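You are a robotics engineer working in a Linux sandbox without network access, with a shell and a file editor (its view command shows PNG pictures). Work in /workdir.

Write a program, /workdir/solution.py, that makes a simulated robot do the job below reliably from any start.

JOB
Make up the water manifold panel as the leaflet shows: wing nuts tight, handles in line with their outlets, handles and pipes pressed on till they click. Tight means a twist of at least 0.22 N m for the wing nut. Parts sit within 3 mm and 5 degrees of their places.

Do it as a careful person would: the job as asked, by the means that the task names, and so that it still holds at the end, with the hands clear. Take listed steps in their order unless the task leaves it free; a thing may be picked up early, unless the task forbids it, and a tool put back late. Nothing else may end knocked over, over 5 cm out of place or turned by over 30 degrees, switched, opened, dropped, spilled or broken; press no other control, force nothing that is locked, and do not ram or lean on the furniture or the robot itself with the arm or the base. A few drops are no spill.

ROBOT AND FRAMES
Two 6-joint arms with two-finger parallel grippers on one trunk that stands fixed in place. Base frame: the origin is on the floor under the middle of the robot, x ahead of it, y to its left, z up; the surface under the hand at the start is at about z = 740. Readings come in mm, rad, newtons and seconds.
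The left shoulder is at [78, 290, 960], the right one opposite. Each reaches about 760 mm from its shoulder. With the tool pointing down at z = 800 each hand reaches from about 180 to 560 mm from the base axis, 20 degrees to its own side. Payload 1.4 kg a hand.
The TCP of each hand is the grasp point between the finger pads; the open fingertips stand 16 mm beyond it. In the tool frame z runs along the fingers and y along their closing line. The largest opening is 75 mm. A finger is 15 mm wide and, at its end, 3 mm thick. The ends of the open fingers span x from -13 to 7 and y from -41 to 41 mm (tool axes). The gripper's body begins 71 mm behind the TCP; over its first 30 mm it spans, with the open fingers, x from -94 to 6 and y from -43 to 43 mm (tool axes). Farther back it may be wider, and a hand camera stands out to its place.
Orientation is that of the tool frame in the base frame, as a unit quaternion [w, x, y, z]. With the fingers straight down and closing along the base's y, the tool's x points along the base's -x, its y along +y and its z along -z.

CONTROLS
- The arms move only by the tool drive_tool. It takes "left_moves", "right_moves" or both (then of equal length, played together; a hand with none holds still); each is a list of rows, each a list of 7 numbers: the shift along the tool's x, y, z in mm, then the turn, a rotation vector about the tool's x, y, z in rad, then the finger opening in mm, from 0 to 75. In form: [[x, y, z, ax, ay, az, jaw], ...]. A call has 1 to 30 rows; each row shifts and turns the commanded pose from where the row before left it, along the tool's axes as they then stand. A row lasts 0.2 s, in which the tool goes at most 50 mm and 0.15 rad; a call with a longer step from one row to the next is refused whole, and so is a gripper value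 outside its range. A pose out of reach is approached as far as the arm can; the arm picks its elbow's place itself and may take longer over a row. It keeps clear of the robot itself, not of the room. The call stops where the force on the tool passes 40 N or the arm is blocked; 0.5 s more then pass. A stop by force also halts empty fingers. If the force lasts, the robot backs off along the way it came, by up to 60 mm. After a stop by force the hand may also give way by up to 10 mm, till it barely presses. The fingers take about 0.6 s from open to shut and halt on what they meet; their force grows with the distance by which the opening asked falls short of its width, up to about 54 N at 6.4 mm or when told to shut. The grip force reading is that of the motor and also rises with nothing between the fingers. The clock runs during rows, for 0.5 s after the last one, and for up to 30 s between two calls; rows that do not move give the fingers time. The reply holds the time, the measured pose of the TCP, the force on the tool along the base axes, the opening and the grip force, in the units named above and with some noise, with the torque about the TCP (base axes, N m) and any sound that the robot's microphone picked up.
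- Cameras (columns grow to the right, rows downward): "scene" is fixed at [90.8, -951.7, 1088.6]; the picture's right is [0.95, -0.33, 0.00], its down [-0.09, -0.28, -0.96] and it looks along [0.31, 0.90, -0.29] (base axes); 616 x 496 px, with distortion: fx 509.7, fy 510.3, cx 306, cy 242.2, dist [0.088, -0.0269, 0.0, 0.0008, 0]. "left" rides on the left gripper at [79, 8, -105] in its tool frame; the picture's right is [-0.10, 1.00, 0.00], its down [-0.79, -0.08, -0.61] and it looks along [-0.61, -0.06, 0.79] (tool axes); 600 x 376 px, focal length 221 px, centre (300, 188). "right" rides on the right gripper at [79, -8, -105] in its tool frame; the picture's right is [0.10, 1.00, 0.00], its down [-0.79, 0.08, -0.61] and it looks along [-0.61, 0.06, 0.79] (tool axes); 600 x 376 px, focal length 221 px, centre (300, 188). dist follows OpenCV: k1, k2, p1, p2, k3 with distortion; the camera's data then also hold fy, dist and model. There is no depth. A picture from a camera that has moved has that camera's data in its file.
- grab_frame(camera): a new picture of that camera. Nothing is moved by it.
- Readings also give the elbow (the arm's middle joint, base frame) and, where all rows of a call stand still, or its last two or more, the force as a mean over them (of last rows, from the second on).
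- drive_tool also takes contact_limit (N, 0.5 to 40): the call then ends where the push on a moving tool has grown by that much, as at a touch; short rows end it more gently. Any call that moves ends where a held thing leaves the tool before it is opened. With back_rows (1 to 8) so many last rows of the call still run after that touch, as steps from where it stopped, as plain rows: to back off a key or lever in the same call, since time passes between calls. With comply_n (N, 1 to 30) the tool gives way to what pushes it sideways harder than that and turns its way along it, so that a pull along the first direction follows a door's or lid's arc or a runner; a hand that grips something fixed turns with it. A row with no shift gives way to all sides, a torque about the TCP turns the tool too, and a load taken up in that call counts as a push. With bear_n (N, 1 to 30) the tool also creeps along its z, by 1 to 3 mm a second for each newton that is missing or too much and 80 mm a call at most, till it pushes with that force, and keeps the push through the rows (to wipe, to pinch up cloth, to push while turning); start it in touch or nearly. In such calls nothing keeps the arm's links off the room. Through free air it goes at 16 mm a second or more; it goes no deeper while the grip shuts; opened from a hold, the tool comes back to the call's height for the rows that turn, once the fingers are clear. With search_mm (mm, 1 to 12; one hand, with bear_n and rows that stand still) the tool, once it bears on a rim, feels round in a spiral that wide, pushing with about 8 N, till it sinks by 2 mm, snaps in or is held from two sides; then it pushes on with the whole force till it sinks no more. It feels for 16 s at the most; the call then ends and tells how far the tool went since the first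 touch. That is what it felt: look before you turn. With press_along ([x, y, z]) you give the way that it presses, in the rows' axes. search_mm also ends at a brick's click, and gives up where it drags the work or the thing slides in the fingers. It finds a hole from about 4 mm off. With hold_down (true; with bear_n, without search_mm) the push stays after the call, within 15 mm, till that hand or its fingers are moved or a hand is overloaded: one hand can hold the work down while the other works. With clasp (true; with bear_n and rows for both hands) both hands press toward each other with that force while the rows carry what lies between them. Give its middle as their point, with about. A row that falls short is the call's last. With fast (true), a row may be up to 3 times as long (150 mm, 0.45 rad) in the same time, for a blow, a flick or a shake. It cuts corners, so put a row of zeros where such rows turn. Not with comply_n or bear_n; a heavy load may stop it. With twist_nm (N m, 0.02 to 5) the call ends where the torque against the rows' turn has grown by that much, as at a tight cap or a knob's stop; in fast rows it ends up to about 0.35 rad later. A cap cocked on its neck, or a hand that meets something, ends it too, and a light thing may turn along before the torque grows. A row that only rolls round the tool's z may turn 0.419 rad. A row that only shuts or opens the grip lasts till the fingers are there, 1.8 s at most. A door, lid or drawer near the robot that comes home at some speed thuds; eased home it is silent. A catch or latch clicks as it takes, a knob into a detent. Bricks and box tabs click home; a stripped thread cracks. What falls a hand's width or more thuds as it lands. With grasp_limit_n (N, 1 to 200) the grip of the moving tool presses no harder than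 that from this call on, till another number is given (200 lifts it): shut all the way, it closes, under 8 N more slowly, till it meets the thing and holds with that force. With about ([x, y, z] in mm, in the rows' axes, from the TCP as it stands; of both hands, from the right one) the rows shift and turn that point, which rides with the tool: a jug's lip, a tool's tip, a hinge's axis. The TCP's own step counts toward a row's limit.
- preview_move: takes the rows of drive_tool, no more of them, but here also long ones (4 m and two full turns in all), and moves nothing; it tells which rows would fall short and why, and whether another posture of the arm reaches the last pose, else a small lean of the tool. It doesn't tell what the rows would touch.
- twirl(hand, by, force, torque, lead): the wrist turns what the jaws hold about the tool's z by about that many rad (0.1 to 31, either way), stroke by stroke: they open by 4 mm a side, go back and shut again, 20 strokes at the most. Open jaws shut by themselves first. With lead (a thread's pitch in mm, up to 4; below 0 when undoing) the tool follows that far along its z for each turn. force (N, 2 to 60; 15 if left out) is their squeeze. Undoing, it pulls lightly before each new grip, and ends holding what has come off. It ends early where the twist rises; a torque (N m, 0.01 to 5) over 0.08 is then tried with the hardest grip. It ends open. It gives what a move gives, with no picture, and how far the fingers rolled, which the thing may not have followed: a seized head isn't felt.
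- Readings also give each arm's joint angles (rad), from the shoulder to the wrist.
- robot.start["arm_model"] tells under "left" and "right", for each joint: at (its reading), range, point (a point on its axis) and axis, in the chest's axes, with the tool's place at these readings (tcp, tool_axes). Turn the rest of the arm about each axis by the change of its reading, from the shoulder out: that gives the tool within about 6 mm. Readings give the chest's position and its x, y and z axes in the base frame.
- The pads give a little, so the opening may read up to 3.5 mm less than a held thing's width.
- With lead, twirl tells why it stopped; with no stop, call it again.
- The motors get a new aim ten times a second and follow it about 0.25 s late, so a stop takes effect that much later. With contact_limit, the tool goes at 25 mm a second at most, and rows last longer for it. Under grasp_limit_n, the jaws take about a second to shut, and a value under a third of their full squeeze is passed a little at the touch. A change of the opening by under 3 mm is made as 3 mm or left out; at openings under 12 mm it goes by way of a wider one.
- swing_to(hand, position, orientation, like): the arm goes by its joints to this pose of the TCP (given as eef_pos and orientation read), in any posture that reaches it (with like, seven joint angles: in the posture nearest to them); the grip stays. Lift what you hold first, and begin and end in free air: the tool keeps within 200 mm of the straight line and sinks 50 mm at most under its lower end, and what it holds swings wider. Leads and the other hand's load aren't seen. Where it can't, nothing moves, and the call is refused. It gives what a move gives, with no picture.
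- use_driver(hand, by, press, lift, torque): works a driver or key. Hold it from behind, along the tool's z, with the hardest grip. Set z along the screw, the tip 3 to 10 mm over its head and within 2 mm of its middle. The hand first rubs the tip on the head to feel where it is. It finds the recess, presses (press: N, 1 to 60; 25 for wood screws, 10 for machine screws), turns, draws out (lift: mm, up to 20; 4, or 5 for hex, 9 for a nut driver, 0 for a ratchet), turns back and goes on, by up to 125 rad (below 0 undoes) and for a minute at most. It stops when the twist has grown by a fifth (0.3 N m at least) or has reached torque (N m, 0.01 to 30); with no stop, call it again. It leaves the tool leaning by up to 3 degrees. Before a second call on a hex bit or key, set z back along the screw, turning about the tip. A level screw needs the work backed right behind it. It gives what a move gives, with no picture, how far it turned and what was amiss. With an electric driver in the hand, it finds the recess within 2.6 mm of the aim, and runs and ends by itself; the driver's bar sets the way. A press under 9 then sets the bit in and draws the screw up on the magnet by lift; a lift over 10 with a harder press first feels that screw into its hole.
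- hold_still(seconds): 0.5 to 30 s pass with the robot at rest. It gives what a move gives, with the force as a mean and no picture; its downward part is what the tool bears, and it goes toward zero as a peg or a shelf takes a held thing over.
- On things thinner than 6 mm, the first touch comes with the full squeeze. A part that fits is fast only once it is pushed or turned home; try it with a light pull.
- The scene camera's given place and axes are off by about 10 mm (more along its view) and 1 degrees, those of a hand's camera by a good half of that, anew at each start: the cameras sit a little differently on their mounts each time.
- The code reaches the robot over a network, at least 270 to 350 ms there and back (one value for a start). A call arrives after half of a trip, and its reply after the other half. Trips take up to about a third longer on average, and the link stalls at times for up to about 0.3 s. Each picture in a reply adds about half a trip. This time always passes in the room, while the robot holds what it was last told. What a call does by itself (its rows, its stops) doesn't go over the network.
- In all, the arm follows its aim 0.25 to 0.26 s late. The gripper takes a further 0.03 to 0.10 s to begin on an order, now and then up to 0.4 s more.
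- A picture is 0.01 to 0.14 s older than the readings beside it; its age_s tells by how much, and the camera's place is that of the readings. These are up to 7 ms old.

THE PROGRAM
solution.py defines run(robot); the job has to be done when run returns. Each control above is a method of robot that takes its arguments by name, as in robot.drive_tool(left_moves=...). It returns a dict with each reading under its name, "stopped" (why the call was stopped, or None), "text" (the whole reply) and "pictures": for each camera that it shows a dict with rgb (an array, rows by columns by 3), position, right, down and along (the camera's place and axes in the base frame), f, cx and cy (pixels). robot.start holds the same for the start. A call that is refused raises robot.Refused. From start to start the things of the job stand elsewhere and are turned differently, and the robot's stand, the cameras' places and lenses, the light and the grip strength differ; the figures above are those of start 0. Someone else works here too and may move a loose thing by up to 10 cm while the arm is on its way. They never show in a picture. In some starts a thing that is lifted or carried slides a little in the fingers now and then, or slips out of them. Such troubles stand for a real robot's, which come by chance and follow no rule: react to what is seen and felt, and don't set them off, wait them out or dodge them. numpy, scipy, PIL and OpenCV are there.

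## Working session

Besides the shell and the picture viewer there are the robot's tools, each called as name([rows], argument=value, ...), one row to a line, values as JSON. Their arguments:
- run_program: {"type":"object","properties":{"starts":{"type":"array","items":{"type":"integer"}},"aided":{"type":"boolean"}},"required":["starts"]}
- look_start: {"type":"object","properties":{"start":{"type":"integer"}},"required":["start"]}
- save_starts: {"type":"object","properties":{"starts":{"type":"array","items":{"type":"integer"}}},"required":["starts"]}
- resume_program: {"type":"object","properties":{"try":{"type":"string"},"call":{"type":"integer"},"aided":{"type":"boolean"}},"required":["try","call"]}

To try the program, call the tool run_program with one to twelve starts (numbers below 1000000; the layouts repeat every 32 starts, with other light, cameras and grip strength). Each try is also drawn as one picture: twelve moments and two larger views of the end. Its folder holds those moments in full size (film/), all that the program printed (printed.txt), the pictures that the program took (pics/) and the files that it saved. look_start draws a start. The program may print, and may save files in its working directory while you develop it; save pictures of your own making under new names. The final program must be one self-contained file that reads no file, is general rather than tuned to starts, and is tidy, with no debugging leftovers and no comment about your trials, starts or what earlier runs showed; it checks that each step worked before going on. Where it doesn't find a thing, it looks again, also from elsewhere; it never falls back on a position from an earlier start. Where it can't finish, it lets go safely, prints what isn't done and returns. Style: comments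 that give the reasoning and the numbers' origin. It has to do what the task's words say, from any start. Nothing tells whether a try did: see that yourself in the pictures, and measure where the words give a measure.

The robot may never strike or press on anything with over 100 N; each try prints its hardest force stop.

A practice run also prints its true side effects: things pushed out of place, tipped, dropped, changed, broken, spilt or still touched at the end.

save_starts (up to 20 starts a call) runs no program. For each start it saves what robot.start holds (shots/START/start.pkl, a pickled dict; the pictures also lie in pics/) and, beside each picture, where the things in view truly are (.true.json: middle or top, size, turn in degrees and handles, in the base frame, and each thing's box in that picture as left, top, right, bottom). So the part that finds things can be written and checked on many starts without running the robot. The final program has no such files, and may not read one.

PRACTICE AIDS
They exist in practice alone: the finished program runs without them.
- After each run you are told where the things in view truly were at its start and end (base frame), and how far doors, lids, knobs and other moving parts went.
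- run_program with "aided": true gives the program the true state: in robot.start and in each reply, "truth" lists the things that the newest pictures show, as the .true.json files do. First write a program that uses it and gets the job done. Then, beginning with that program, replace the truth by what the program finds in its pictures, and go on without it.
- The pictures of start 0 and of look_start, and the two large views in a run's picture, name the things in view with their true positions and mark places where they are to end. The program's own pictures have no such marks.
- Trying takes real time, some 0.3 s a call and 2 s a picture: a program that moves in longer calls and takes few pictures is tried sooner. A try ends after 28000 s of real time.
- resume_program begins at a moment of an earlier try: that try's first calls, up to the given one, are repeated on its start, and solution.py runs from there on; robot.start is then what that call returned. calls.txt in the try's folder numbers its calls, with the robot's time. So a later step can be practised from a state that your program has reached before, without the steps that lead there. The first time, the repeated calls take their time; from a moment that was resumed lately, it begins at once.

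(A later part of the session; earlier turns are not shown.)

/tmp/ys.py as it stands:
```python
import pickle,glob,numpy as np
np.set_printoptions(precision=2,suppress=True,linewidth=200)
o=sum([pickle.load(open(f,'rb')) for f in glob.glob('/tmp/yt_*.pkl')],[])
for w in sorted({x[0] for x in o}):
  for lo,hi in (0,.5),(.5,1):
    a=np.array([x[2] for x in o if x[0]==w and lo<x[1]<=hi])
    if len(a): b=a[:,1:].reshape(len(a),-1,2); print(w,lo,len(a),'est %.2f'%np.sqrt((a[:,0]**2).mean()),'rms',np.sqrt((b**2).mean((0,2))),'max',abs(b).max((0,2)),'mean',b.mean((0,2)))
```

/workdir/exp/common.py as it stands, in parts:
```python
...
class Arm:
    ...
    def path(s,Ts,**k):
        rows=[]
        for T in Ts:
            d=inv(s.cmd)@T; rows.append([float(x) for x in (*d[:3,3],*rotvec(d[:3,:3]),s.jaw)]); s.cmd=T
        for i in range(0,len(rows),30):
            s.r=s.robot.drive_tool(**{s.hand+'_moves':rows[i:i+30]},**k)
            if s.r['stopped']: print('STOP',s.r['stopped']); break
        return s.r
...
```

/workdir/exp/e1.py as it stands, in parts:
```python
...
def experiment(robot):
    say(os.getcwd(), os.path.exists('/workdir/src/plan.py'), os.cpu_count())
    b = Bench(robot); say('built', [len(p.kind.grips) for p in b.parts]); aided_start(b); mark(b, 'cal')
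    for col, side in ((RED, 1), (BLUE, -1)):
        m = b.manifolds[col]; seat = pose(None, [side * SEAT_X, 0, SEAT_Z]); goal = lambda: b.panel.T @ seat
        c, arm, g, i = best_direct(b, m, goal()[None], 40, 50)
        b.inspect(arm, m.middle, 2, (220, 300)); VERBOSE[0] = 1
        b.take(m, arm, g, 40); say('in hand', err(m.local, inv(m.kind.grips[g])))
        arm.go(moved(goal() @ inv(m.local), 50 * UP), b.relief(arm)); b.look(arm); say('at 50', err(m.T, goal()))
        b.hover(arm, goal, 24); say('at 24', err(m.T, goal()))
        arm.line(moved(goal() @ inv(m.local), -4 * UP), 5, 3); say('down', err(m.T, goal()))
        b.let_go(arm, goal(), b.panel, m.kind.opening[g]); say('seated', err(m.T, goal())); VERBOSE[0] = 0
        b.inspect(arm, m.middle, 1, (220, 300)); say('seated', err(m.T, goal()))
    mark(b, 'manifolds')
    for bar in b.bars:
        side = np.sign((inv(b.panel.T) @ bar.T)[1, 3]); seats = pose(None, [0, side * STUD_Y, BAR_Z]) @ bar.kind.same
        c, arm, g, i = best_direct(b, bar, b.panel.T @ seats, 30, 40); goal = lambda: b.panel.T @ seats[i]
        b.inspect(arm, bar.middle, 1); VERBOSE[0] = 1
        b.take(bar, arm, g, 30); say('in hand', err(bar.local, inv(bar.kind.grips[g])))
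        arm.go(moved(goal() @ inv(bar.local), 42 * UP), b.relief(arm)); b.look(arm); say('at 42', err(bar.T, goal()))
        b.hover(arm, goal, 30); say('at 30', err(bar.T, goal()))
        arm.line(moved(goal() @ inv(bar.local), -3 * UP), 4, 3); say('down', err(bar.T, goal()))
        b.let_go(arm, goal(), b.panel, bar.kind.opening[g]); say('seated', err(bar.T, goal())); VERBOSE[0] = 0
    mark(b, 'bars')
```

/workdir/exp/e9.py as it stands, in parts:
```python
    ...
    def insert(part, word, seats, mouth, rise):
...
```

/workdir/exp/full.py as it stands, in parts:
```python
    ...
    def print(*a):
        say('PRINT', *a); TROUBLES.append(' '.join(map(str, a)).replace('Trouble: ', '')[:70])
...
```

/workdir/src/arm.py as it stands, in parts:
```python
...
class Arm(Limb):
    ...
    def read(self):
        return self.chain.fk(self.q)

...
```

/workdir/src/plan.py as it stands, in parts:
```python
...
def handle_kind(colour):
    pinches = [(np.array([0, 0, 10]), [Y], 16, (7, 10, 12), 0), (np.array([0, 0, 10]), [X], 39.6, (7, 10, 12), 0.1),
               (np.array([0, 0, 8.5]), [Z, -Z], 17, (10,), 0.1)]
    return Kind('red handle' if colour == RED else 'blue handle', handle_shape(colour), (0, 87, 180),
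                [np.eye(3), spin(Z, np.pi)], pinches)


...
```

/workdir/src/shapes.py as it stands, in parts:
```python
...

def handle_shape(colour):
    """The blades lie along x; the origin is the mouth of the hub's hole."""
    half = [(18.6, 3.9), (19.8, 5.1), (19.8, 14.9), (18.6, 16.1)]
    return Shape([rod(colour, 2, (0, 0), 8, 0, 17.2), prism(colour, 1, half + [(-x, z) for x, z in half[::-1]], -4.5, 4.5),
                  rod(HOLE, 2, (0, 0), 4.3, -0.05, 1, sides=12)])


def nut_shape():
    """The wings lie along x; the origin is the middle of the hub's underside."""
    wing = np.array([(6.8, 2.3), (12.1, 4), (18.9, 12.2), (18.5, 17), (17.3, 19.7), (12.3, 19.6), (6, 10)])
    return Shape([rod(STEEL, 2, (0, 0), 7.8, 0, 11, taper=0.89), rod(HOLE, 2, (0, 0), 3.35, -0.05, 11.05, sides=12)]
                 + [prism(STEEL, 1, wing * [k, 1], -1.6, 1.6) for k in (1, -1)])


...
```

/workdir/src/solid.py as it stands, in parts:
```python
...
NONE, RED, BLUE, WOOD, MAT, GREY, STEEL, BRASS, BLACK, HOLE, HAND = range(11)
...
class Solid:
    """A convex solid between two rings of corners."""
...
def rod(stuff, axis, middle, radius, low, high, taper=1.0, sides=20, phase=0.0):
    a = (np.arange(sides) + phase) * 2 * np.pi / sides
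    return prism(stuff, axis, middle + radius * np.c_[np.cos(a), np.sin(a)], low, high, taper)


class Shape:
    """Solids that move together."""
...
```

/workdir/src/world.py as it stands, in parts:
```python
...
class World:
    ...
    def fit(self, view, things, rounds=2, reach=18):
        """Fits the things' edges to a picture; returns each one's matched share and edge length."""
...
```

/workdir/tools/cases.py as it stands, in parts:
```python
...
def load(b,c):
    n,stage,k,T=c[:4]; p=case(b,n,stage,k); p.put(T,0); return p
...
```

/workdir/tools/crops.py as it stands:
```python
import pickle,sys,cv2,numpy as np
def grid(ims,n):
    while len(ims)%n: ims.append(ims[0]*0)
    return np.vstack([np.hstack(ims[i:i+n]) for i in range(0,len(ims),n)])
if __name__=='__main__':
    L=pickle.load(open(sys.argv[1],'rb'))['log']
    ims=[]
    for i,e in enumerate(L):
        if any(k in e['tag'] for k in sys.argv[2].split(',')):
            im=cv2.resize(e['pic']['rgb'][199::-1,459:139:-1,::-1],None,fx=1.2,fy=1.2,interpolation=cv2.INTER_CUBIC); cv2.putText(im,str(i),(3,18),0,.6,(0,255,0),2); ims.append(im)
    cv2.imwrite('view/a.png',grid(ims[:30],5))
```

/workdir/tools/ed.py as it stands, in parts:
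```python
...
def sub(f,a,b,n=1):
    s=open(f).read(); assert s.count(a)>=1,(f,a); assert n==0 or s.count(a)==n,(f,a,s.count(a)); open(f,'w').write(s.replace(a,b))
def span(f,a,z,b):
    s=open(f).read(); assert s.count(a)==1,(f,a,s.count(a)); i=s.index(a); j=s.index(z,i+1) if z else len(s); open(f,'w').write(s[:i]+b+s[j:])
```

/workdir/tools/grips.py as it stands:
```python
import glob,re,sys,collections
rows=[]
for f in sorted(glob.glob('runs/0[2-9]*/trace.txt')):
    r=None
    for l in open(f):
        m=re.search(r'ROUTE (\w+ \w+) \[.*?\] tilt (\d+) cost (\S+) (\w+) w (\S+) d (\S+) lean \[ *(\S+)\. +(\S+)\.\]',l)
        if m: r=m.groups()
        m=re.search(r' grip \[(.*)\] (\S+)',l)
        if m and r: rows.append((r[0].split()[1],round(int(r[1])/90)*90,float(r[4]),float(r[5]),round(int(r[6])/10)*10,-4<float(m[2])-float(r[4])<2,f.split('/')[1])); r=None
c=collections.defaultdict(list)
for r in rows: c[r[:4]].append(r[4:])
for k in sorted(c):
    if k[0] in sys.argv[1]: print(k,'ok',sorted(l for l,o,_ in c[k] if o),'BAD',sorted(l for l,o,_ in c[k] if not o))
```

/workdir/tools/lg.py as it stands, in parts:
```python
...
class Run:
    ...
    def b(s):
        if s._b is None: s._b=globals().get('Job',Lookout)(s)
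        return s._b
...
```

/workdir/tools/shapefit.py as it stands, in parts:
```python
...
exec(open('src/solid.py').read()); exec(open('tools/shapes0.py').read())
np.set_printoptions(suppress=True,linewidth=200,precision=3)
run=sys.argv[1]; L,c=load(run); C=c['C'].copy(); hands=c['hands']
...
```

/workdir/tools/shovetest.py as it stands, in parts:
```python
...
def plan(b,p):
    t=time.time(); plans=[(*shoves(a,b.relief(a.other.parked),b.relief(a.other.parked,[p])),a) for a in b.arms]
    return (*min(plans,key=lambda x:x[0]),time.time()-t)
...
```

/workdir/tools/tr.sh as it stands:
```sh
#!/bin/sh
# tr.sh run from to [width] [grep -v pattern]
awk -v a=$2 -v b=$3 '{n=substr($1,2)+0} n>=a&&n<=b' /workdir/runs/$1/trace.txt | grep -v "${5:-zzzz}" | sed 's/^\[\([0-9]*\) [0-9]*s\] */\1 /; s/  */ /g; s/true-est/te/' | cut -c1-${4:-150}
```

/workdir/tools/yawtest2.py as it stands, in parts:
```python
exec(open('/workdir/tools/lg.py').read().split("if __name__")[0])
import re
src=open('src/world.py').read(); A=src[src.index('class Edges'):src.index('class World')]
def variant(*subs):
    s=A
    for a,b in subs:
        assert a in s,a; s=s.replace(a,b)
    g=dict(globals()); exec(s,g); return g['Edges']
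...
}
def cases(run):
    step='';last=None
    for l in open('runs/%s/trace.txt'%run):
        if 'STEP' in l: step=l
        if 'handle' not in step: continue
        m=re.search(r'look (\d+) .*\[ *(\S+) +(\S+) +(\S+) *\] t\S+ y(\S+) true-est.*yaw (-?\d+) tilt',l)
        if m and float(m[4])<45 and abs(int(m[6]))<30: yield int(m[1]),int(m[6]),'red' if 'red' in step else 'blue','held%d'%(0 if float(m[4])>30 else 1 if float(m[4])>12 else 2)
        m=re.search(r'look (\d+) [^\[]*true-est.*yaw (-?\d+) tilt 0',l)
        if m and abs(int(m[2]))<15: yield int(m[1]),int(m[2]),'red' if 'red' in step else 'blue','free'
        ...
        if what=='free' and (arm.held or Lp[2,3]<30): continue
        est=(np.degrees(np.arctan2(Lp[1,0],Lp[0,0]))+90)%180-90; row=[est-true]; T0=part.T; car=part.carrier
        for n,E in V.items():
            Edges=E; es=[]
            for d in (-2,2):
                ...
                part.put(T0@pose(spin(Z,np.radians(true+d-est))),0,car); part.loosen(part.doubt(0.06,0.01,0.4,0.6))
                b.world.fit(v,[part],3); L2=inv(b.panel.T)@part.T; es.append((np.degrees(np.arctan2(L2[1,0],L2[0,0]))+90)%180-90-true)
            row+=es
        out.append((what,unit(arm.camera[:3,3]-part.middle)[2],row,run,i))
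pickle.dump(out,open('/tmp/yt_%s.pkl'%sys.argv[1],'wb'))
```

```bash
cd /workdir; export OMP_NUM_THREADS=1; python3 - <<'E'
import pickle,glob,numpy as np
o=sum([pickle.load(open(f,'rb')) for f in glob.glob('/tmp/yt_*.pkl')],[])
f=[x for x in o if x[0]=='free' and x[1]>.5]
f.sort(key=lambda x:-abs(x[2][5]+x[2][6]))
for x in f[:14]: print(x[3],x[4],'%.2f'%x[1],np.round(x[2],1))
E
```

```text
028_start6 233 0.87 [-2.2  1.8  2.5  1.5  2.4 -4.3 -3.8  0.5  1.5  0.6  1.5]
028_start6 280 0.77 [-3.5 -3.5 -2.8 -3.7 -2.8 -3.6 -3.  -3.7 -1.6 -3.7 -1.9]
028_start6 244 0.84 [ 0.5 -0.4  3.7 -1.   3.6 -4.1 -1.6 -2.3  0.1 -2.1  0.1]
028_start6 130 0.87 [3.5 3.  3.5 3.  3.5 2.1 2.8 2.5 3.3 2.7 3.4]
028_start24 198 0.85 [-0.8 -0.5  2.6 -0.9  2.5 -2.9 -1.9 -2.1  2.4 -2.4  2.3]
028_start8 139 0.91 [-4.3 -2.3 -1.8 -2.3 -1.7 -2.2 -1.9 -2.3 -1.9 -2.3 -1.9]
028_start6 240 0.87 [-1.1 -3.3  2.7 -3.5  2.9 -3.7 -0.2 -3.6  2.7 -3.6  2.4]
028_start6 115 0.86 [-1.5 -1.3  1.4 -1.7  1.2 -1.9 -1.9 -1.9  1.  -1.9  1. ]
027_start16 152 0.88 [ 3.1 -1.4  2.5 -1.6  2.6 -2.3 -1.5 -1.6  1.6 -1.7  1.7]
028_start6 243 0.87 [ 0.7 -0.7  1.9 -0.5  1.8 -3.8  0.  -0.   0.4 -0.   0.4]
027_start15 224 0.77 [ 0.5  3.2  3.7  3.3  4.  -0.4  4.2  4.   4.3  4.   4.2]
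028_start24 161 0.87 [-1.6 -1.9  1.8 -2.   1.4 -2.1 -1.5 -2.2  0.4 -2.   0.4]
028_start8 148 0.88 [ 1.3 -2.  -1.8 -2.  -1.8 -1.9 -1.7 -1.9 -1.7 -1.9 -1.7]
028_start6 263 0.84 [-2.9 -3.6  1.1  0.6  1.  -3.7  0.3  0.5  0.9 -3.8  1. ]
```

```bash
cd /workdir; export OMP_NUM_THREADS=1; python3 tools/lg.py 028_start6 "[233,280,130,240]" "z=7,crop=(250,105,350,195),n=2"
```

```text
(no output)
```

View /workdir/view/a.png

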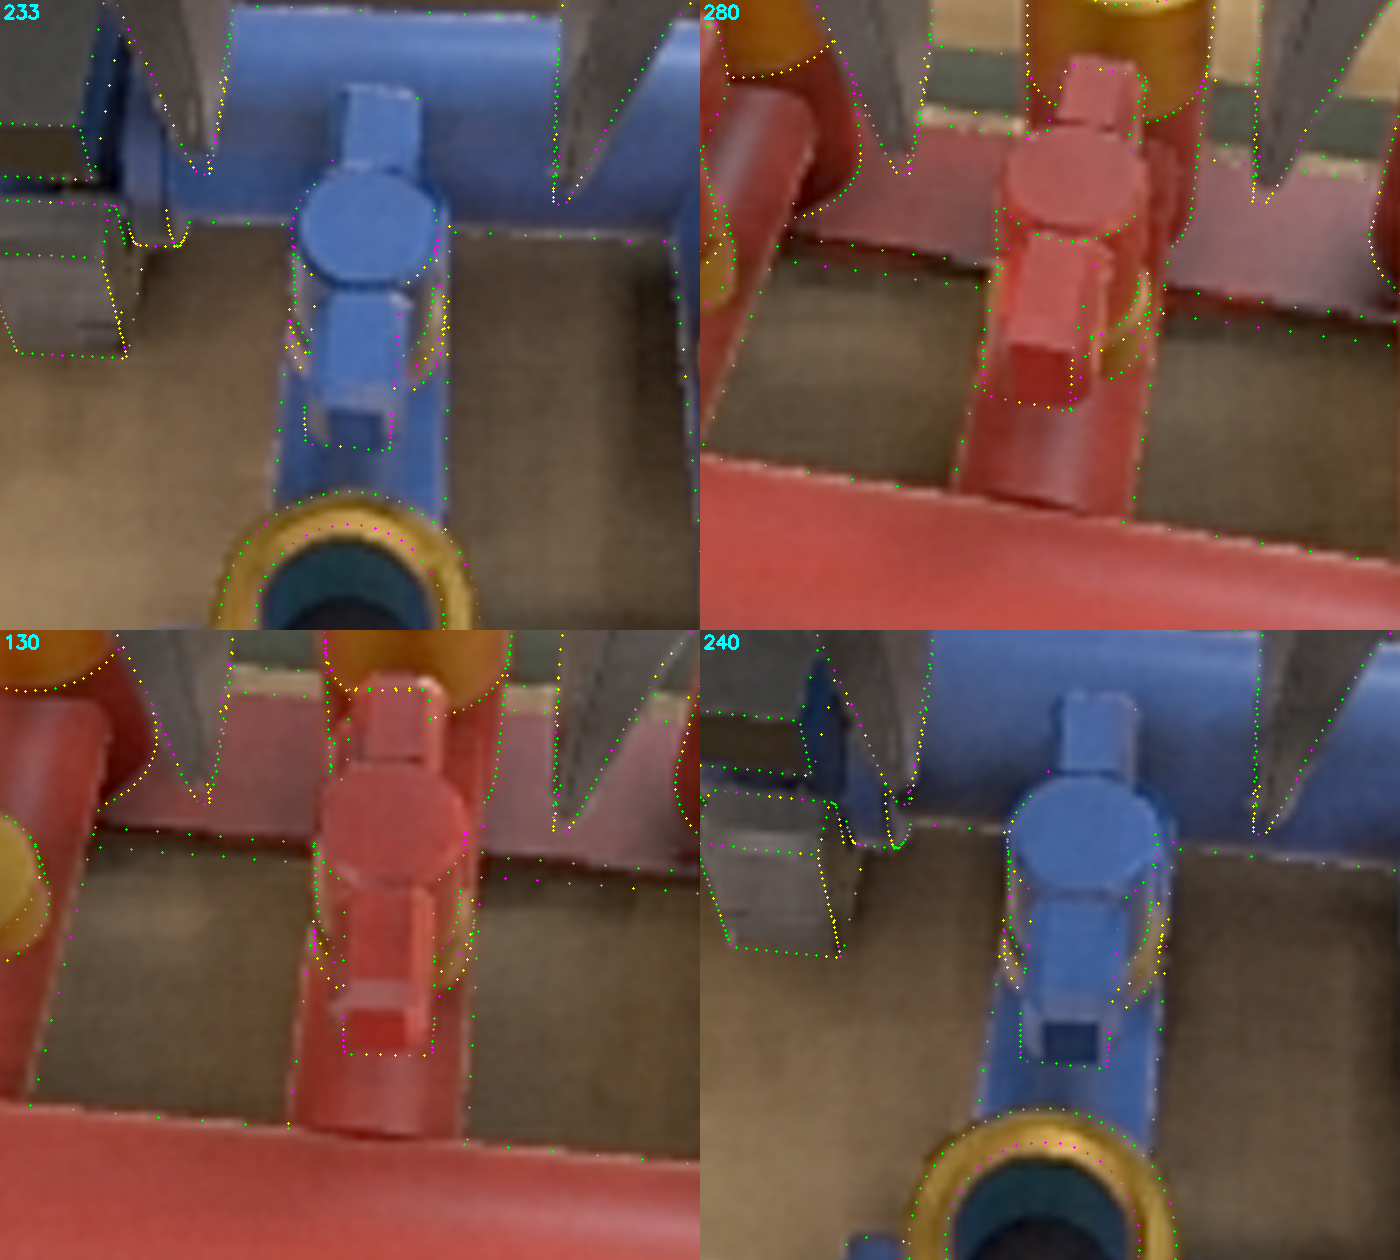

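```bash
cd /workdir; export OMP_NUM_THREADS=1; python3 - <<'E'
import re
s=open('tools/yawtest2.py').read()
a=s.index("V={"); z=s.index("def cases")
s=s[:a]+'''Cc=("border = stuff[1] != stuff[2]","border = (stuff[1] != stuff[2]) | (which[1] != which[2]) & (stuff[1] != HAND)")
Dd=("(normal[1] * normal[2]).sum(1) < 0.5)","(normal[1] * normal[2]).sum(1) < 0.75)")
Ww=("np.where(self.sharp, 1, 0.2)","np.where(self.sharp, 1, 0.6)")
def chamfered(colour,c=1.2,w=4.5):
    def ring(z,inset):
        q=[(19.8-inset,w-c-0.4*inset),(19.8-c-0.4*inset,w-inset)]
        q+=[(-x,y) for x,y in q[::-1]]
        return [(x,y,z) for x,y in q+[(-x,-y) for x,y in q]]
    rings=[ring(3.9,c),ring(3.9+c,0),ring(16.1-c,0),ring(16.1,c)]
    return Shape([rod(colour, 2, (0, 0), 8, 0, 17.2), rod(HOLE, 2, (0, 0), 4.3, -0.05, 1, sides=12)]+[Solid(colour,a,b) for a,b in zip(rings,rings[1:])])
V={'C':(variant(Cc),handle_shape),'Cs':(variant(Cc),chamfered),'CDs':(variant(Cc,Dd),chamfered),'CDWs':(variant(Cc,Dd,Ww),chamfered),'CDWs2':(variant(Cc,Dd,Ww),lambda c:chamfered(c,1.5,4.9))}
SH={(n,c):v[1](c) for n,v in V.items() for c in (RED,BLUE)}
'''+s[z:]
s=s.replace("for n,E in V.items():\n            Edges=E; es=[]","for n,(E,_) in V.items():\n            Edges=E; es=[]; part.shape=SH[n,part.colour]")
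open('tools/yawtest2.py','w').write(s)
E
(python3 tools/yawtest2.py 028_start24 028_start5 027_start15 026_start0 &  python3 tools/yawtest2.py 028_start6 028_start8 027_start16 026_start28; wait); python3 /tmp/ys.py
```

```text
free 0 11 est 3.05 rms [2.13 2.31 2.02 1.88 1.73] max [4.63 4.48 4.13 3.73 3.73] mean [-0.47 -0.5  -0.48 -0.42 -0.26]
free 0.5 127 est 2.57 rms [1.65 1.98 1.89 1.74 0.81] max [4.82 4.57 4.57 4.54 3.2 ] mean [-0.36 -0.31 -0.28 -0.28 -0.21]
held0 0 15 est 1.15 rms [2.09 1.81 1.71 1.75 0.98] max [3.7  3.55 3.6  3.8  2.64] mean [-0.17 -0.07 -0.2  -0.32 -0.23]
held0 0.5 37 est 1.24 rms [1.36 1.4  1.39 1.31 0.73] max [5.32 3.13 3.1  2.98 1.58] mean [-0.26 -0.18 -0.2  -0.2  -0.09]
held1 0 42 est 1.28 rms [2.05 2.22 2.36 2.44 2.01] max [4.3  5.18 5.43 5.7  5.26] mean [ 0.04 -0.32 -0.2  -0.15 -0.28]
held1 0.5 85 est 1.22 rms [1.15 1.13 1.1  1.07 0.77] max [3.8  4.83 4.74 4.48 3.17] mean [ 0.02 -0.14 -0.13 -0.16 -0.14]
held2 0 15 est 1.18 rms [2.04 2.35 2.25 2.23 1.65] max [4.05 4.84 4.97 4.96 5.22] mean [-0.23 -0.27 -0.46 -0.63 -0.38]
held2 0.5 37 est 1.24 rms [1.05 1.28 1.16 1.17 0.7 ] max [2.91 3.95 3.86 3.71 1.73] mean [-0.22 -0.26 -0.29 -0.27 -0.11]
```

```bash
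cd /workdir; export OMP_NUM_THREADS=1; python3 - <<'E'
import re
s=open('tools/yawtest2.py').read()
a=s.index("def chamfered"); z=s.index("SH={")
s=s[:a]+'''def chamfered(colour,c=1.5,w=5,L=20,top=16,low=4,hub=17.2,r=8):
    def ring(z,inset):
        q=[(L-inset,w-c-0.4*inset),(L-c-0.4*inset,w-inset)]
        q+=[(-x,y) for x,y in q[::-1]]
        return [(x,y,z) for x,y in q+[(-x,-y) for x,y in q]]
    rings=[ring(low,c),ring(low+c,0),ring(top-c,0),ring(top,c)]
    return Shape([rod(colour, 2, (0, 0), r, 0, hub), rod(HOLE, 2, (0, 0), 4.3, -0.05, 1, sides=12)]+[Solid(colour,a,b) for a,b in zip(rings,rings[1:])])
def ch(**k): return lambda c:chamfered(c,**k)
F=variant(Cc,Dd,Ww)
V=eval(os.environ['V'])
'''+s[z:]
s=s.replace("b.world.fit(v,[part],3); L2","sh=b.world.fit(v,[part],3).get(part,(0,0))[0]; L2").replace("row+=es","row+=es; shs.append(sh)").replace("row=[est-true];","row=[est-true]; shs=[];").replace("row,run,i))","row,run,i,shs))")
open('tools/yawtest2.py','w').write(s)
s=open('/tmp/ys.py').read().replace(",'mean',b.mean((0,2)))",",'share',np.array([x[5] for x in o if x[0]==w and lo<x[1]<=hi]).mean(0))").replace("x[0]==w","x[0][:4]==w").replace("{x[0] for","{x[0][:4] for").replace("'max',abs(b).max((0,2)),","'\\n  max',abs(b).max((0,2)),").replace(",'share'",",'\\n  share'").replace("precision=2","precision=3")
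open('/tmp/ys.py','w').write(s)
E
export V="dict(a=(F,ch()),b=(F,ch(w=5.25)),c=(F,ch(c=1.8)),d=(F,ch(c=1.25)),e=(F,ch(L=19.7)),f=(F,ch(hub=17.8)),g=(variant(Cc,Dd),ch()),h=(variant(Cc),ch()),i=(variant(),ch()))"
(python3 tools/yawtest2.py 028_start24 028_start5 027_start15 026_start0 &  python3 tools/yawtest2.py 028_start6 028_start8 027_start16 026_start28; wait); python3 /tmp/ys.py
```

```text
free 0 11 est 3.05 rms [1.484 1.551 1.803 1.397 1.592 1.655 1.615 1.89  1.827] 
  max [2.91  3.222 4.45  2.8   3.582 3.267 3.625 4.913 5.053] 
  share [0.624 0.63  0.603 0.613 0.626 0.617 0.635 0.666 0.671]
free 0.5 127 est 2.57 rms [0.804 0.851 0.96  0.798 0.802 0.838 0.837 0.891 1.44 ] 
  max [3.287 4.389 4.03  3.178 3.54  4.126 3.406 3.732 4.773] 
  share [0.704 0.698 0.695 0.701 0.696 0.699 0.722 0.732 0.728]
held 0 72 est 1.23 rms [1.66  1.666 1.672 1.778 1.626 1.614 1.723 1.756 1.766] 
  max [4.998 6.061 5.741 5.158 5.145 5.309 5.109 5.174 5.258] 
  share [0.554 0.546 0.564 0.547 0.542 0.54  0.595 0.639 0.635]
held 0.5 159 est 1.23 rms [0.704 0.973 0.675 0.716 0.721 0.706 0.723 0.706 0.834] 
  max [3.014 2.526 3.362 2.805 2.604 2.414 3.012 2.996 3.392] 
  share [0.686 0.649 0.679 0.674 0.672 0.676 0.729 0.762 0.753]
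```

```bash
cd /workdir; export OMP_NUM_THREADS=1; cp -r src bak/ctx14; python3 - <<'E'
import sys; sys.path.insert(0,'/workdir/tools')
from ed import *
span('src/shapes.py','def handle_shape','def nut_shape','''def handle_shape(colour):
    """The blades lie along x, 40 by 10 by 12 with all edges bevelled by 1.5; the origin is the mouth of the hub's hole."""
    def ring(z, inset):
        half = [(x * k, y) for k in (1, -1) for x, y in [(20 - inset, 3.5 - 0.4 * inset), (18.5 - 0.4 * inset, 5 - inset)][::k]]
        return [(x * k, y * k, z) for k in (1, -1) for x, y in half]

    rings = ring(4, 1.5), ring(5.5, 0), ring(14.5, 0), ring(16, 1.5)
    return Shape([rod(colour, 2, (0, 0), 8, 0, 17.2), rod(HOLE, 2, (0, 0), 4.3, -0.05, 1, sides=12)]
                 + [Solid(colour, lower, upper) for lower, upper in zip(rings, rings[1:])])


''')
sub('src/plan.py',"[X], 39.6, (7, 10, 12), 0.1)","[X], 40, (7, 10, 12), 0.1)")
E
sed -n '/def handle_shape/,/def bar_shape/p' src/shapes.py; cat tools/ed.py; cat src/find.py
```

```text
def handle_shape(colour):
    """The blades lie along x, 40 by 10 by 12 with all edges bevelled by 1.5; the origin is the mouth of the hub's hole."""
    def ring(z, inset):
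        half = [(x * k, y) for k in (1, -1) for x, y in [(20 - inset, 3.5 - 0.4 * inset), (18.5 - 0.4 * inset, 5 - inset)][::k]]
        return [(x * k, y * k, z) for k in (1, -1) for x, y in half]

    rings = ring(4, 1.5), ring(5.5, 0), ring(14.5, 0), ring(16, 1.5)
    return Shape([rod(colour, 2, (0, 0), 8, 0, 17.2), rod(HOLE, 2, (0, 0), 4.3, -0.05, 1, sides=12)]
                 + [Solid(colour, lower, upper) for lower, upper in zip(rings, rings[1:])])


def nut_shape():
    """The wings lie along x; the origin is the middle of the hub's underside."""
    wing = np.array([(6.8, 2.3), (12.1, 4), (18.9, 12.2), (18.5, 17), (17.3, 19.7), (12.3, 19.6), (6, 10)])
    return Shape([rod(STEEL, 2, (0, 0), 7.8, 0, 11, taper=0.89), rod(HOLE, 2, (0, 0), 3.35, -0.05, 11.05, sides=12)]
                 + [prism(STEEL, 1, wing * [k, 1], -1.6, 1.6) for k in (1, -1)])


def bar_shape():
import re
def sub(f,a,b,n=1):
    s=open(f).read(); assert s.count(a)>=1,(f,a); assert n==0 or s.count(a)==n,(f,a,s.count(a)); open(f,'w').write(s.replace(a,b))
def span(f,a,z,b):
    s=open(f).read(); assert s.count(a)==1,(f,a,s.count(a)); i=s.index(a); j=s.index(z,i+1) if z else len(s); open(f,'w').write(s[:i]+b+s[j:])


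# ---------------------------------------------------------------- finding things

def colour_mask(view, colour):
    a, b = np.moveaxis(tint(cv2.GaussianBlur(view.rgb, (0, 0), 0.7) * view.limb.balance), -1, 0)
    return {RED: (a > 0.17) & (a > 0.9 * b), BLUE: (b < -0.13) & (a < -0.02), WOOD: b > 0.1}[colour]


def blobs(mask, least):
    count, labels, stats, _ = cv2.connectedComponentsWithStats(mask.astype('u1'))
    return [np.argwhere(labels == k)[:, ::-1].astype(float) for k in range(1, count) if stats[k, 4] >= least]


def ground(view, uv, z):
    """Where the pixels' rays meet a level plane."""
    C = view.limb.camera
    rays = view.rays(uv) @ C[:3, :3].T
    return C[:3, 3] + rays * (z - C[2, 3]) / np.minimum(rays[..., 2:], -0.05)


def find_strips(view):
    """The middles of the panel's hot and cold strips: two parallel 150 x 26 mm patches, 216 mm apart."""
    strips = {}
    for colour in (RED, BLUE):
        strips[colour] = []
        for uv in blobs(colour_mask(view, colour), 80):
            corners = cv2.boxPoints(cv2.minAreaRect(ground(view, uv, BOARD_Z + 4)[:, :2].astype('f4')))
            short, long = sorted([corners[1] - corners[0], corners[2] - corners[1]], key=np.linalg.norm)
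            sizes = np.linalg.norm([long, short], axis=1)
            if 115 < sizes[0] < 200 and 15 < sizes[1] < 50 and view.inside(uv, 1).all():
                strips[colour].append((np.append(corners.mean(0), BOARD_Z + 4), np.append(unit(long), 0)))
    pairs = [(abs(np.linalg.norm(a - b) - 216) / 55 + abs(u @ unit(a - b)) / 0.3 + abs(v @ unit(a - b)) / 0.3, a, b)
             for a, u in strips[RED] for b, v in strips[BLUE]]
    misfit, hot, cold = min(pairs, key=lambda pair: pair[0], default=(9, None, None))
    return (hot, cold) if misfit < 1.8 else None


def pin(world, view, thing, local, seen, sigma):
    """Draws points of a thing toward the lines of sight through where they seem to be."""
    limb = view.limb
    sights = unit(carry(inv(limb.camera), np.array(seen)))
    A, J, miss = thing.jacobian() - limb.jacobian(camera=True), [], []
    for p, sight in zip(carry(thing.T, np.array(local, float)), sights @ limb.camera[:3, :3].T):
        across = np.eye(3) - np.outer(sight, sight)
        J.append(np.c_[np.cross(p, across), across] @ A)
        miss.append(across @ (limb.camera[:3, 3] - p))
    world.measure(np.vstack(J), np.concatenate(miss), sigma)


def slopes(rgb):
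    """The picture's gradients as a tensor (uu, uv, vv) of trace 1, and how much of an edge each pixel is."""
    smooth = cv2.GaussianBlur(rgb, (0, 0), 0.7)
    u, v = (cv2.Sobel(smooth, cv2.CV_32F, *order, scale=1 / 8) for order in ((1, 0), (0, 1)))
    tensor = np.array([u * u, u * v, v * v]).sum(3)
    size = tensor[0] + tensor[2] + 1e-6
    return tensor / size, size / (size + (2 + 0.025 * smooth.sum(2)) ** 2), size / cv2.dilate(size, None)


def clues(views, things, stuff, points):
    """How much the pictures show at each point that the known things don't explain: that colour, or for grey stuff any edges."""
    total, count = np.zeros((2,) + points.shape[:-1])
    for view in views:
        C, size = view.camera, view.size // 4
        uv = np.mgrid[:size[1], :size[0]][::-1].reshape(2, -1).T * 4 + 1.5
        _, seen, normal, _ = cast(things + view.fingers, C[:3, 3], view.rays(uv) @ C[:3, :3].T)
        seen, upward = seen.reshape(size[::-1]).astype('u1'), normal[:, 2].reshape(size[::-1]) > 0.9
        if stuff in (RED, BLUE):
            sign, known = colour_mask(view, stuff), np.isin(seen, (stuff, HAND))
        elif stuff == WOOD:
            sign, known = colour_mask(view, stuff), seen != NONE
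        else:
            sign = slopes(view.floats)[1] ** 2
            known = (seen != NONE) & ~(np.isin(seen, (MAT, WOOD)) & upward) | (cv2.dilate(seen, None) != seen)
            if stuff == BLACK:   # at least its sides are darker than the mat
                light = view.floats.sum(2)
                sign *= 0.3 + (cv2.erode(light, np.ones((5, 5))) < 0.6 * np.median(np.append(light[2::4, 2::4][seen == MAT], 0)))
        known = cv2.dilate(known.astype('u1'), None)
        p = carry(inv(C), points)
        uv = view.project(p)
        inside = view.inside(uv, 4) & (p[..., 2] > 40)
        u, v = np.moveaxis(np.rint(uv).astype(int) * inside[..., None], -1, 0)
        weight = inside * (known[v // 4, u // 4] == 0) * (250 / np.linalg.norm(p, axis=-1)) ** 4
        total, count = total + weight * sign[v, u], count + weight
    return total / (count + 0.1)


class Pattern:
    """A shape's visible edges as seen from all sides, so that many poses can be tried at once."""
    SIDES, SAMPLES = 260, 56

    def __init__(self, shape):
        self.shape, self.own = shape, shape.stuff[0]
        k = np.arange(self.SIDES) + 0.5
        z, a = 1 - 2 * k / self.SIDES, k * np.pi * (3 - 5 ** 0.5)
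        self.sides = np.c_[np.sqrt(1 - z * z) * np.cos(a), np.sqrt(1 - z * z) * np.sin(a), z]
        self.rows, self.length = np.zeros((self.SIDES, self.SAMPLES, 7), 'f4'), np.zeros(self.SIDES)

    def _learn(self, side):
        shape = self.shape
        eye = shape.middle + self.sides[side] * (170 + shape.radius)
        p, run = np.moveaxis(shape.edges[shape.outline(eye), :2], 1, 0)
        across = np.cross(run, unit(p - eye))
        length = np.linalg.norm(across, axis=1) + 1e-9
        step = 0.5 * across / length[:, None]
        depth, stuff, normal = (a.reshape(3, len(p), -1) for a in shape.cast(eye, unit(np.vstack([p, p - step, p + step]) - eye)))
        border, crease = (stuff[1] != stuff[2])[:, 0], (normal[1] * normal[2]).sum(1) < 0.5
        weight = np.cumsum(length * np.where(border, 1, 0.3 * crease) * (depth[0, :, 0] > np.linalg.norm(p - eye, axis=1) - 0.5))
        inner = (stuff[1:] == self.own)[..., 0]
        rows = np.c_[p, run * np.where(inner[1], -1, 1)[:, None], border & inner.any(0)]
        self.rows[side] = rows[np.searchsorted(weight, (np.arange(self.SAMPLES) + 0.5) / self.SAMPLES * weight[-1])]
        self.length[side] = weight[-1]

    def seen_from(self, eyes):
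        """For each eye: samples (point, way along the edge, whether the own stuff ends there) and their length."""
        side = ((eyes - self.shape.middle) @ self.sides.T).argmax(1)
        for k in np.unique(side[self.length[side] == 0]):
            self._learn(k)
        return self.rows[side], self.length[side]


class Patch:
    """The piece of a picture round a point, as tables of how well an edge of each direction fits at each pixel."""
    WAYS, WIDTHS = 16, (3.5, 2.2, 1.3, 0.7)

    def __init__(self, view, pattern, point, reach, things):
        self.pattern, self.from_base = pattern, inv(view.camera)
        p = carry(self.from_base, point[None])[0]
        self.distance = np.linalg.norm(p)
        pixels = view.f * self.distance / p[2] ** 2   # to the mm, at the most
        scale = min(1, 70 / (pixels * pattern.shape.radius))
        half = int((pattern.shape.radius + reach) * pixels * scale) + 6
        self.f, self.centre = view.f * scale, (view.centre - view.project(p)) * scale + half
        grid = np.mgrid[:2 * half + 1, :2 * half + 1][::-1].transpose(1, 2, 0)
        uv = ((grid - self.centre) / scale + view.centre).astype('f4')
        rgb = cv2.GaussianBlur(view.floats, (0, 0), 0.5 / scale) if scale < 0.8 else view.floats
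        rgb = cv2.remap(rgb, uv, None, cv2.INTER_CUBIC, borderMode=cv2.BORDER_REPLICATE).clip(0)
        tensor, edge, ridge = slopes(rgb)
        # What stands in front of the point's level hides it; there a pose is neither right nor wrong.
        C, coarse = view.camera, uv[::3, ::3]
        rays = view.rays(coarse.reshape(-1, 2)) @ C[:3, :3].T
        depth, stuff = cast(things + view.fingers, C[:3, 3], rays)[:2]
        hidden = (np.minimum(depth, 1e4) * rays[:, 2] + C[2, 3] > point[2] + 4) & (depth < self.distance + 10) | (stuff == HAND)
        hidden = cv2.dilate(hidden.reshape(coarse.shape[:2]).astype('u1'), np.ones((2, 2)))
        self.open = (hidden[grid[..., 1] // 3, grid[..., 0] // 3] == 0) & view.inside(uv)
        self.open[[0, -1]] = self.open[:, [0, -1]] = False
        usual = np.array(TINTS[pattern.own], 'f4')
        rgb = cv2.GaussianBlur(rgb, (0, 0), 0.7)
        off = (tint(rgb * view.limb.balance) - usual[:2]) / usual[2:] * (1 - gloom(rgb) * (pattern.own == BLACK))
        suits = (0.08 + np.exp(-0.5 * (off ** 2).sum(2))).clip(0, 0.5) / 0.5
        tables = []
        for a in np.arange(self.WAYS) * 2 * np.pi / self.WAYS:
            c, s = np.cos(a), np.sin(a)
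            plain = edge * ridge ** 0.5 * (tensor[0] * c * c + 2 * tensor[1] * c * s + tensor[2] * s * s) ** 4
            inner, outer = (np.roll(suits, (k * round(2.2 * s), k * round(2.2 * c)), (0, 1)) for k in (1, -1))
            tables += [plain, plain * inner * (1 - 0.6 * outer * (pattern.own in (RED, BLUE)))]
        tables = np.stack(tables, -1).astype('f4')
        self.tables = [cv2.GaussianBlur(cv2.dilate(tables, np.ones((2 * int(w) + 1,) * 2)), (0, 0), 0.5 + w / 2.5) for w in self.WIDTHS]

    def match(self, T, level):
        """For each pose: the mean fit of its edges where they are in sight, and their length in mm."""
        A = (self.from_base @ T).astype('f4')
        rows, length = self.pattern.seen_from(-np.einsum('nji,nj->ni', A[:, :3, :3], A[:, :3, 3]))
        p, run = carry(A, rows[..., :3]), rows[..., 3:6] @ A[:, :3, :3].transpose(0, 2, 1)
        flat = p[..., :2] / np.maximum(p[..., 2:], 1)
        run = run[..., :2] - flat * run[..., 2:]
        way = np.rint(np.arctan2(-run[..., 0], run[..., 1]) * (self.WAYS / 2 / np.pi)).astype('i4') % self.WAYS
        u, v = np.moveaxis(np.rint(flat * self.f + self.centre).astype('i4').clip(0, len(self.open) - 1), -1, 0)
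        seen = self.open[v, u]
        fit = self.tables[level][v, u, 2 * way + rows[..., 6].astype('i4')]
        return (fit * seen).sum(1) / seen.sum(1).clip(1), length * seen.mean(1)


class Search:
    """Finds a part's pose near a point: random poses, the best of them varied in ever smaller steps."""
    CHANCE = 0.2   # the fit that edges reach by luck

    def __init__(self, views, kind, point, reach, things):
        self.kind, self.point, self.reach = kind, point, reach
        patches = []
        for view in views:
            p = carry(inv(view.camera), point[None])[0]
            if p[2] > 50 and view.inside(view.project(p), 4):
                patches.append((np.linalg.norm(p) ** 2 / p[2], view))
        patches = [Patch(view, kind.pattern, point, reach, things) for _, view in sorted(patches, key=lambda pair: pair[0])[:4]]
        self.patches = sorted(patches, key=lambda patch: -patch.open.mean() * patch.f / patch.distance)[:3]

    def merit(self, T, level):
        return sum((fit - self.CHANCE) * length for fit, length in (patch.match(T, level) for patch in self.patches))

    def share(self, T):
        fit, length = np.array([patch.match(T[None], 2) for patch in self.patches]).reshape(-1, 2).T
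        return fit @ length / max(length.sum(), 6 * self.kind.shape.radius)

    def _vary(self, T, free, size):
        """Copies of poses, turned about the vertical and shifted; the free ones in all six ways."""
        shape = self.kind.shape
        step = DICE.normal(size=(len(T), 6)) * size * DICE.uniform(0.3, 1.3, (len(T), 1))
        step[:, [0, 1, 5]] *= np.where(free[:, None], 1, [0, 0, 0.15])
        R, middle = rot(step[:, :3] * 1.3 / shape.radius) @ T[:, :3, :3], carry(T, shape.middle[None])[:, 0]
        return poses(R, middle + step[:, 3:] - R @ shape.middle)

    def refine(self, T, free, first=0):
        """The best pose that these lead to, and whether it is a free one."""
        pixel = min(patch.distance / patch.f for patch in self.patches)
        for level, keep, brood in ((0, 90, 20), (1, 50, 30), (1, 30, 40), (2, 20, 50), (2, 14, 60), (3, 10, 80), (3, 6, 80))[first:]:
            merit = self.merit(T, level)
            best = np.argsort(-merit * np.where(free, 0.9, 1))[:keep]   # a free pose has more ways to fit by luck
            T, free = T[best], free[best]
            young = self._vary(np.repeat(T, brood, 0), np.repeat(free, brood), 0.9 * Patch.WIDTHS[level] * pixel)
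            young[::brood] = T
            T = young[self.merit(young, level).reshape(-1, brood).argmax(1) + brood * np.arange(len(T))]
            if keep == 30:   # a part that looks much the same either way up must be tried both ways
                T, free = np.concatenate([T, T[:10] @ self.kind.flip]), np.r_[free, free[:10]]
        best = (self.merit(T, 3) * np.where(free, 0.9, 1)).argmax()
        return T[best], free[best]

    def lying(self, relief, count=5000):
        """The best pose that rests on what is there: as on a plane, or at any tilt where the ground has a step."""
        shape = self.kind.shape
        xy = self.point[:2] + DICE.normal(size=(count, 2)) * self.reach / 2.2
        R = spin(UP, DICE.uniform(0, 2 * np.pi, count)) @ np.array(self.kind.rests)[DICE.integers(len(self.kind.rests), size=count), :3, :3]
        heights = relief.top(xy[:200] + DICE.normal(size=(200, 2)) * min(shape.radius / 3, 8))
        free = (np.ptp(heights) > 5) & (np.arange(count) % 2 == 0)
        R = rot(DICE.normal(size=(count, 3)) * [1, 1, 0] * min(12 / shape.radius, 0.5) * free[:, None]) @ R
        p = (shape.hull - shape.middle).astype('f4') @ R.transpose(0, 2, 1).astype('f4')
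        z = (relief.top(xy[:, None] + 0.88 * p[..., :2]) - p[..., 2]).max(1)
        return self.refine(poses(R, np.c_[xy, z] - R @ shape.middle), free)
```

```bash
cd /workdir; python3 - <<'E'
import sys; sys.path.insert(0,'/workdir/tools')
from ed import *
sub('src/world.py',"""        border = stuff[1] != stuff[2]
""","""        border = (stuff[1] != stuff[2]) | (which[1] != which[2]) & (stuff[1] != HAND)
""")
E
sh tools/tr.sh 028_start24 240 420 175 "settle"
```

```text
242 look 64 r pan 0.80 clabar 0.89 [-1.7 -0.9 29.7] t0.7 y0.1 te [-2.4 -0.1 0.4] yaw 1 tilt 1
243 down [-1.7 -0.6 23.1] t0.3 y-0.0 push 0 F [1.5, 0.8, 1.1] 
244 down [-0.1 -0.3 17.8] t0.2 y-0.1 push 0 F [-3.4, -2.5, -1.9] 
245 look 65 r pan 0.82 clabar 0.71 [ 0.8 -0.7 18.9] t0.1 y-0.2 te [-1.8 0.7 1.2] yaw 0 tilt 0
246 down [ 0.4 -1.4 3.7] t0.1 y-0.1 push 0 F [4.4, 3.1, -1.2] 
247 down [-0.6 0.7 -2. ] t0.2 y0.0 push 0 F [3.8, 1.7, 1.3] 
250 look 66 r pan 0.83 clabar 0.94 te [-0.9 -0.5 0.3] yaw 0 tilt 0
250 CHECK clamp bar [-0.1 0.5 -0.2] t0.6 y0.5 te [-0.9 -0.5 0.3] yaw 0 tilt 0
250 MARK 05
250 STEP fit_nut wing nut
250 ROUTE wing nut [ 460. -574. 763.] tilt 90 cost 12.3 right w 37.6 d 10.5 lean [32. 60.] goal 23 [ 534. -294. 830.] 2s
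253 look 67 r winnut 0.67 te [-1.1 2.2 -0.9] yaw -17 tilt 90
255 look 68 r winnut 0.71 te [-0.7 1.8 -1.2] yaw -17 tilt 90
257 grip [ 0.5 0.1 0.5 -0.1 -0.1 0.1] 0.0
257 PRINT Trouble: the grip on the wing nut reads 0.0 mm
257 STEP fit_nut wing nut
262 look 69 r winnut 0.16 
265 look 70 r winnut 0.20 
265 search wing nut [ 459. -574. 762.] -> [ 474. -575. 769.] tilt 48 0.38
265 search wing nut [ 489. -577. 760.] -> [ 491. -579. 764.] tilt 73 0.68
268 look 71 r redpip 0.45 
271 look 72 r 
271 search wing nut [ 491. -579. 764.] -> [ 490. -578. 763.] tilt 83 0.69
271 ROUTE wing nut [418. 130. 762.] tilt 91 cost 8.8 left w 37.6 d 8.0 lean [31. 60.] goal 3 [ 538. -110. 830.] 2s
276 look 73 l pan 0.68 blupip 0.29 winnut 0.95 te [-0.5 -0.3 -1.1] yaw 83 tilt 90
278 look 74 l pan 0.84 winnut 0.84 te [-0.6 -0.5 -1.1] yaw 83 tilt 90
283 grip [ 1.3 0.2 1.5 0.2 -0.3 -0.3] 36.4
285 look 75 l pan 0.95 blupip 0.32 winnut 0.85 te [-0.7 -1. -0.3] yaw 86 tilt 88
288 look 76 l pan 0.75 winnut 0.90 [-1.8 -2.6 30.5] t0.6 y-0.5 te [-1.2 -0.3 -0.3] yaw -44 tilt 2
290 look 77 l pan 0.74 winnut 0.96 [-1.1 2.6 14.2] t0.4 y-0.0 te [-0.9 0.4 -0.1] yaw -43 tilt 2
292 look 78 l pan 0.78 winnut 0.93 [ 1.8 0.9 13.2] t0.4 y0.0 te [-0.7 0.1 -0. ] yaw -43 tilt 3
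297 look 79 l pan 0.75 winnut 0.94 [ 0.4 -0.4 13.1] t0.1 y-0.2 te [-1.4 0.4 0. ] yaw -43 tilt 2
298 down [-0.2 0.4 5.7] t0.1 y-0.0 push 0 F [-0.3, -0.2, 1.2] 
299 down [-0.4 0.5 2.5] t0.1 y0.1 push 0 F [-3.8, 2.5, 0.3] 
300 look 80 l pan 0.78 winnut 0.93 [0.4 0.1 3.3] t0.4 y-0.1 te [-1.3 0.9 -0.1] yaw -43 tilt 2
303 look 81 l pan 0.80 winnut 0.90 te [-0.1 -0.1 0.6] yaw -43 tilt 0
303 CHECK wing nut [-0. 0.4 -0.4] t1.7 y-2.3 te [-0.1 -0.1 0.6] yaw -43 tilt 0
303 MARK 06
303 STEP fit_nut wing nut
306 look 82 l pan 0.75 bluhan 0.08 
309 look 83 l 
309 ROUTE wing nut [ 491. -578. 763.] tilt 83 cost 22.8 right w 37.6 d 10.5 lean [16. 10.] goal None [ 436. -391. 762.] 3s
314 look 84 r pan 0.80 winnut 0.77 te [ 1.4 0.7 -1.2] yaw 11 tilt 84
316 look 85 r pan 0.71 winnut 0.84 te [ 1.6 0.7 -1.7] yaw 11 tilt 84
320 grip [ 1.1 0.2 0.1 -0.1 -0.2 0. ] 19.6
320 PRINT Trouble: the grip on the wing nut reads 19.6 mm
320 STEP fit_nut wing nut
326 look 86 r pan 0.75 winnut 0.32 
329 look 87 r winnut 0.35 
329 search wing nut [ 492. -578. 765.] -> [ 500. -585. 768.] tilt 75 0.64
329 ROUTE wing nut [ 500. -585. 768.] tilt 75 cost 28.2 right w 37.6 d 10.5 lean [30. 10.] goal None [ 436. -390. 762.] 3s
332 look 88 r pan 0.87 winnut 0.75 te [ 2.2 0.4 -2.2] yaw -15 tilt 75
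334 look 89 r pan 0.77 winnut 0.83 te [ 2.4 0.5 -2.2] yaw -15 tilt 75
336 grip [-0.3 1.1 -0.1 0. 0.1 0.1] 18.5
336 PRINT Trouble: the grip on the wing nut reads 18.5 mm
336 STEP fit_nut wing nut
342 look 90 r pan 0.82 winnut 0.38 
345 look 91 r 
345 search wing nut [ 500. -586. 768.] -> [ 499. -586. 766.] tilt 57 0.66
345 PRINT Trouble: I find no way to grip the wing nut and put it in place
345 STEP fit_nut wing nut
348 look 92 r 
351 look 93 r 
351 search wing nut [ 499. -586. 766.] -> [ 499. -586. 766.] tilt 59 0.64
351 SHOVE wing nut [ 499. -586. 766.]
354 look 94 r 
356 look 95 r 
359 SHOVED [ 453. -554. 768.]
359 PRINT Trouble: I find no way to grip the wing nut and put it in place
359 STEP fit_nut wing nut
362 look 96 r winnut 0.11 
365 look 97 r winnut 0.21 
365 search wing nut [ 453. -554. 768.] -> [ 477. -580. 763.] tilt 180 0.32
365 search wing nut [ 483. -581. 760.] -> [ 484. -585. 764.] tilt 0 0.65
368 look 98 r 
371 look 99 r 
371 search wing nut [ 484. -585. 764.] -> [ 485. -585. 764.] tilt 0 0.62
371 ROUTE wing nut [ 485. -585. 764.] tilt 0 cost 4.4 right w 37.6 d 10.5 lean [ 9. 10.] goal 6 [ 532. -295. 830.] 1s
374 look 100 r winnut 0.79 te [-0.1 0.1 -0.2] yaw -72 tilt 0
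376 look 101 r winnut 0.81 te [-0.1 0. -0.3] yaw -72 tilt 0
381 2 {} [498.6, -580.2, 790.3] F [0.0, 0.38, -0.35] M [0.05, 0.11, -0.02] o 2.5 stopped in row 2 (right hand): the held thing left the tool; the commanded pose 
382 grip [-1. 1.1 -0.5 0.1 0.1 0.1] 2.5
382 PRINT Trouble: the grip on the wing nut reads 2.5 mm
382 STEP fit_nut wing nut
387 look 102 r winnut 0.30 
390 look 103 r pan 0.86 winnut 0.34 
390 search wing nut [ 484. -585. 764.] -> [ 482. -572. 764.] tilt 0 0.64
390 ROUTE wing nut [ 482. -572. 764.] tilt 0 cost 3.6 right w 14.8 d 11.0 lean [14. 10.] goal 0 [ 532. -295. 830.] 2s
393 look 104 r winnut 0.86 te [-0.2 -0.2 -0.1] yaw 2 tilt 0
395 look 105 r winnut 0.81 te [-0.1 -0.4 -0.2] yaw 2 tilt 0
398 grip [ 0.6 0.4 0.5 -0.1 -0. 0.1] 14.0
400 look 106 r winnut 0.83 te [ 0.7 1.1 -0.1] yaw 1 tilt 0
403 look 107 r pan 0.80 winnut 0.78 [ 1.4 -0.1 35.2] t0.7 y-0.2 te [-0.4 1. -0. ] yaw 84 tilt 5
405 look 108 r pan 0.84 winnut 0.84 [-1.3 -0.6 17.8] t0.5 y0.1 te [-0.8 0.5 0.4] yaw 85 tilt 4
410 look 109 r pan 0.82 winnut 0.85 [-0.3 -0.3 12.6] t0.2 y0.1 te [-0.7 0.3 -0.4] yaw 85 tilt 4
411 down [-0.2 -0.1 5.6] t0.1 y0.0 push 0 F [-8.3, -0.1, -1.3] 
412 down [-0.7 -0.9 -0.2] t0.2 y0.0 push 0 F [1.6, -0.2, -1.1] 
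413 look 110 r pan 0.81 winnut 0.75 [-0.2 -0.5 0.3] t0.3 y0.0 te [ 0.2 0.5 -0.1] yaw 85 tilt 0
416 look 111 r pan 0.86 winnut 0.90 te [ 0.2 0.3 -0.2] yaw 85 tilt 0
416 CHECK wing nut [-0.1 -0.1 0.3] t1.3 y-3.3 te [ 0.2 0.3 -0.2] yaw 85 tilt 0
416 MARK 07
416 STEP fit_handle red handle
416 ROUTE red handle [ 348. -296. 748.] tilt 86 cost 17.8 right w 17.0 d 10 lean [13. 10.] goal None [ 433. -407. 762.] 4s
419 look 112 r pan 0.94 redhan 0.85 te [ 1.3 0.6 -0.3] yaw 42 tilt 87
```

```bash
cd /workdir; export OMP_NUM_THREADS=1; python3 tools/lg.py 028_start24 "[68,85,89,101,102,105]" "z=3,crop=(200,70,400,220),n=3"; python3 tools/grips.py "nut" | tail -60
```

```text
('nut', 0, 14.8, 11.0) ok [10, 40] BAD []
('nut', 0, 37.6, 8.0) ok [0, 0, 0, 0, 10, 20, 20, 30, 30] BAD []
('nut', 0, 37.6, 10.5) ok [10] BAD [10]
('nut', 90, 37.6, 8.0) ok [20, 20, 20, 30, 30, 40] BAD [30, 40]
('nut', 90, 37.6, 10.5) ok [0, 0, 20, 20, 20, 20, 20, 20, 30, 30, 30, 30, 30, 30, 30, 30, 30] BAD [20, 30, 30, 40, 40, 40, 50]
('nut', 90, 37.6, 12.5) ok [10, 30, 40, 40, 40, 40, 40, 40] BAD [40, 40, 40, 40, 40, 40, 40, 40, 40, 40, 40, 40]
('nut', 180, 37.6, 12.5) ok [40] BAD []
```

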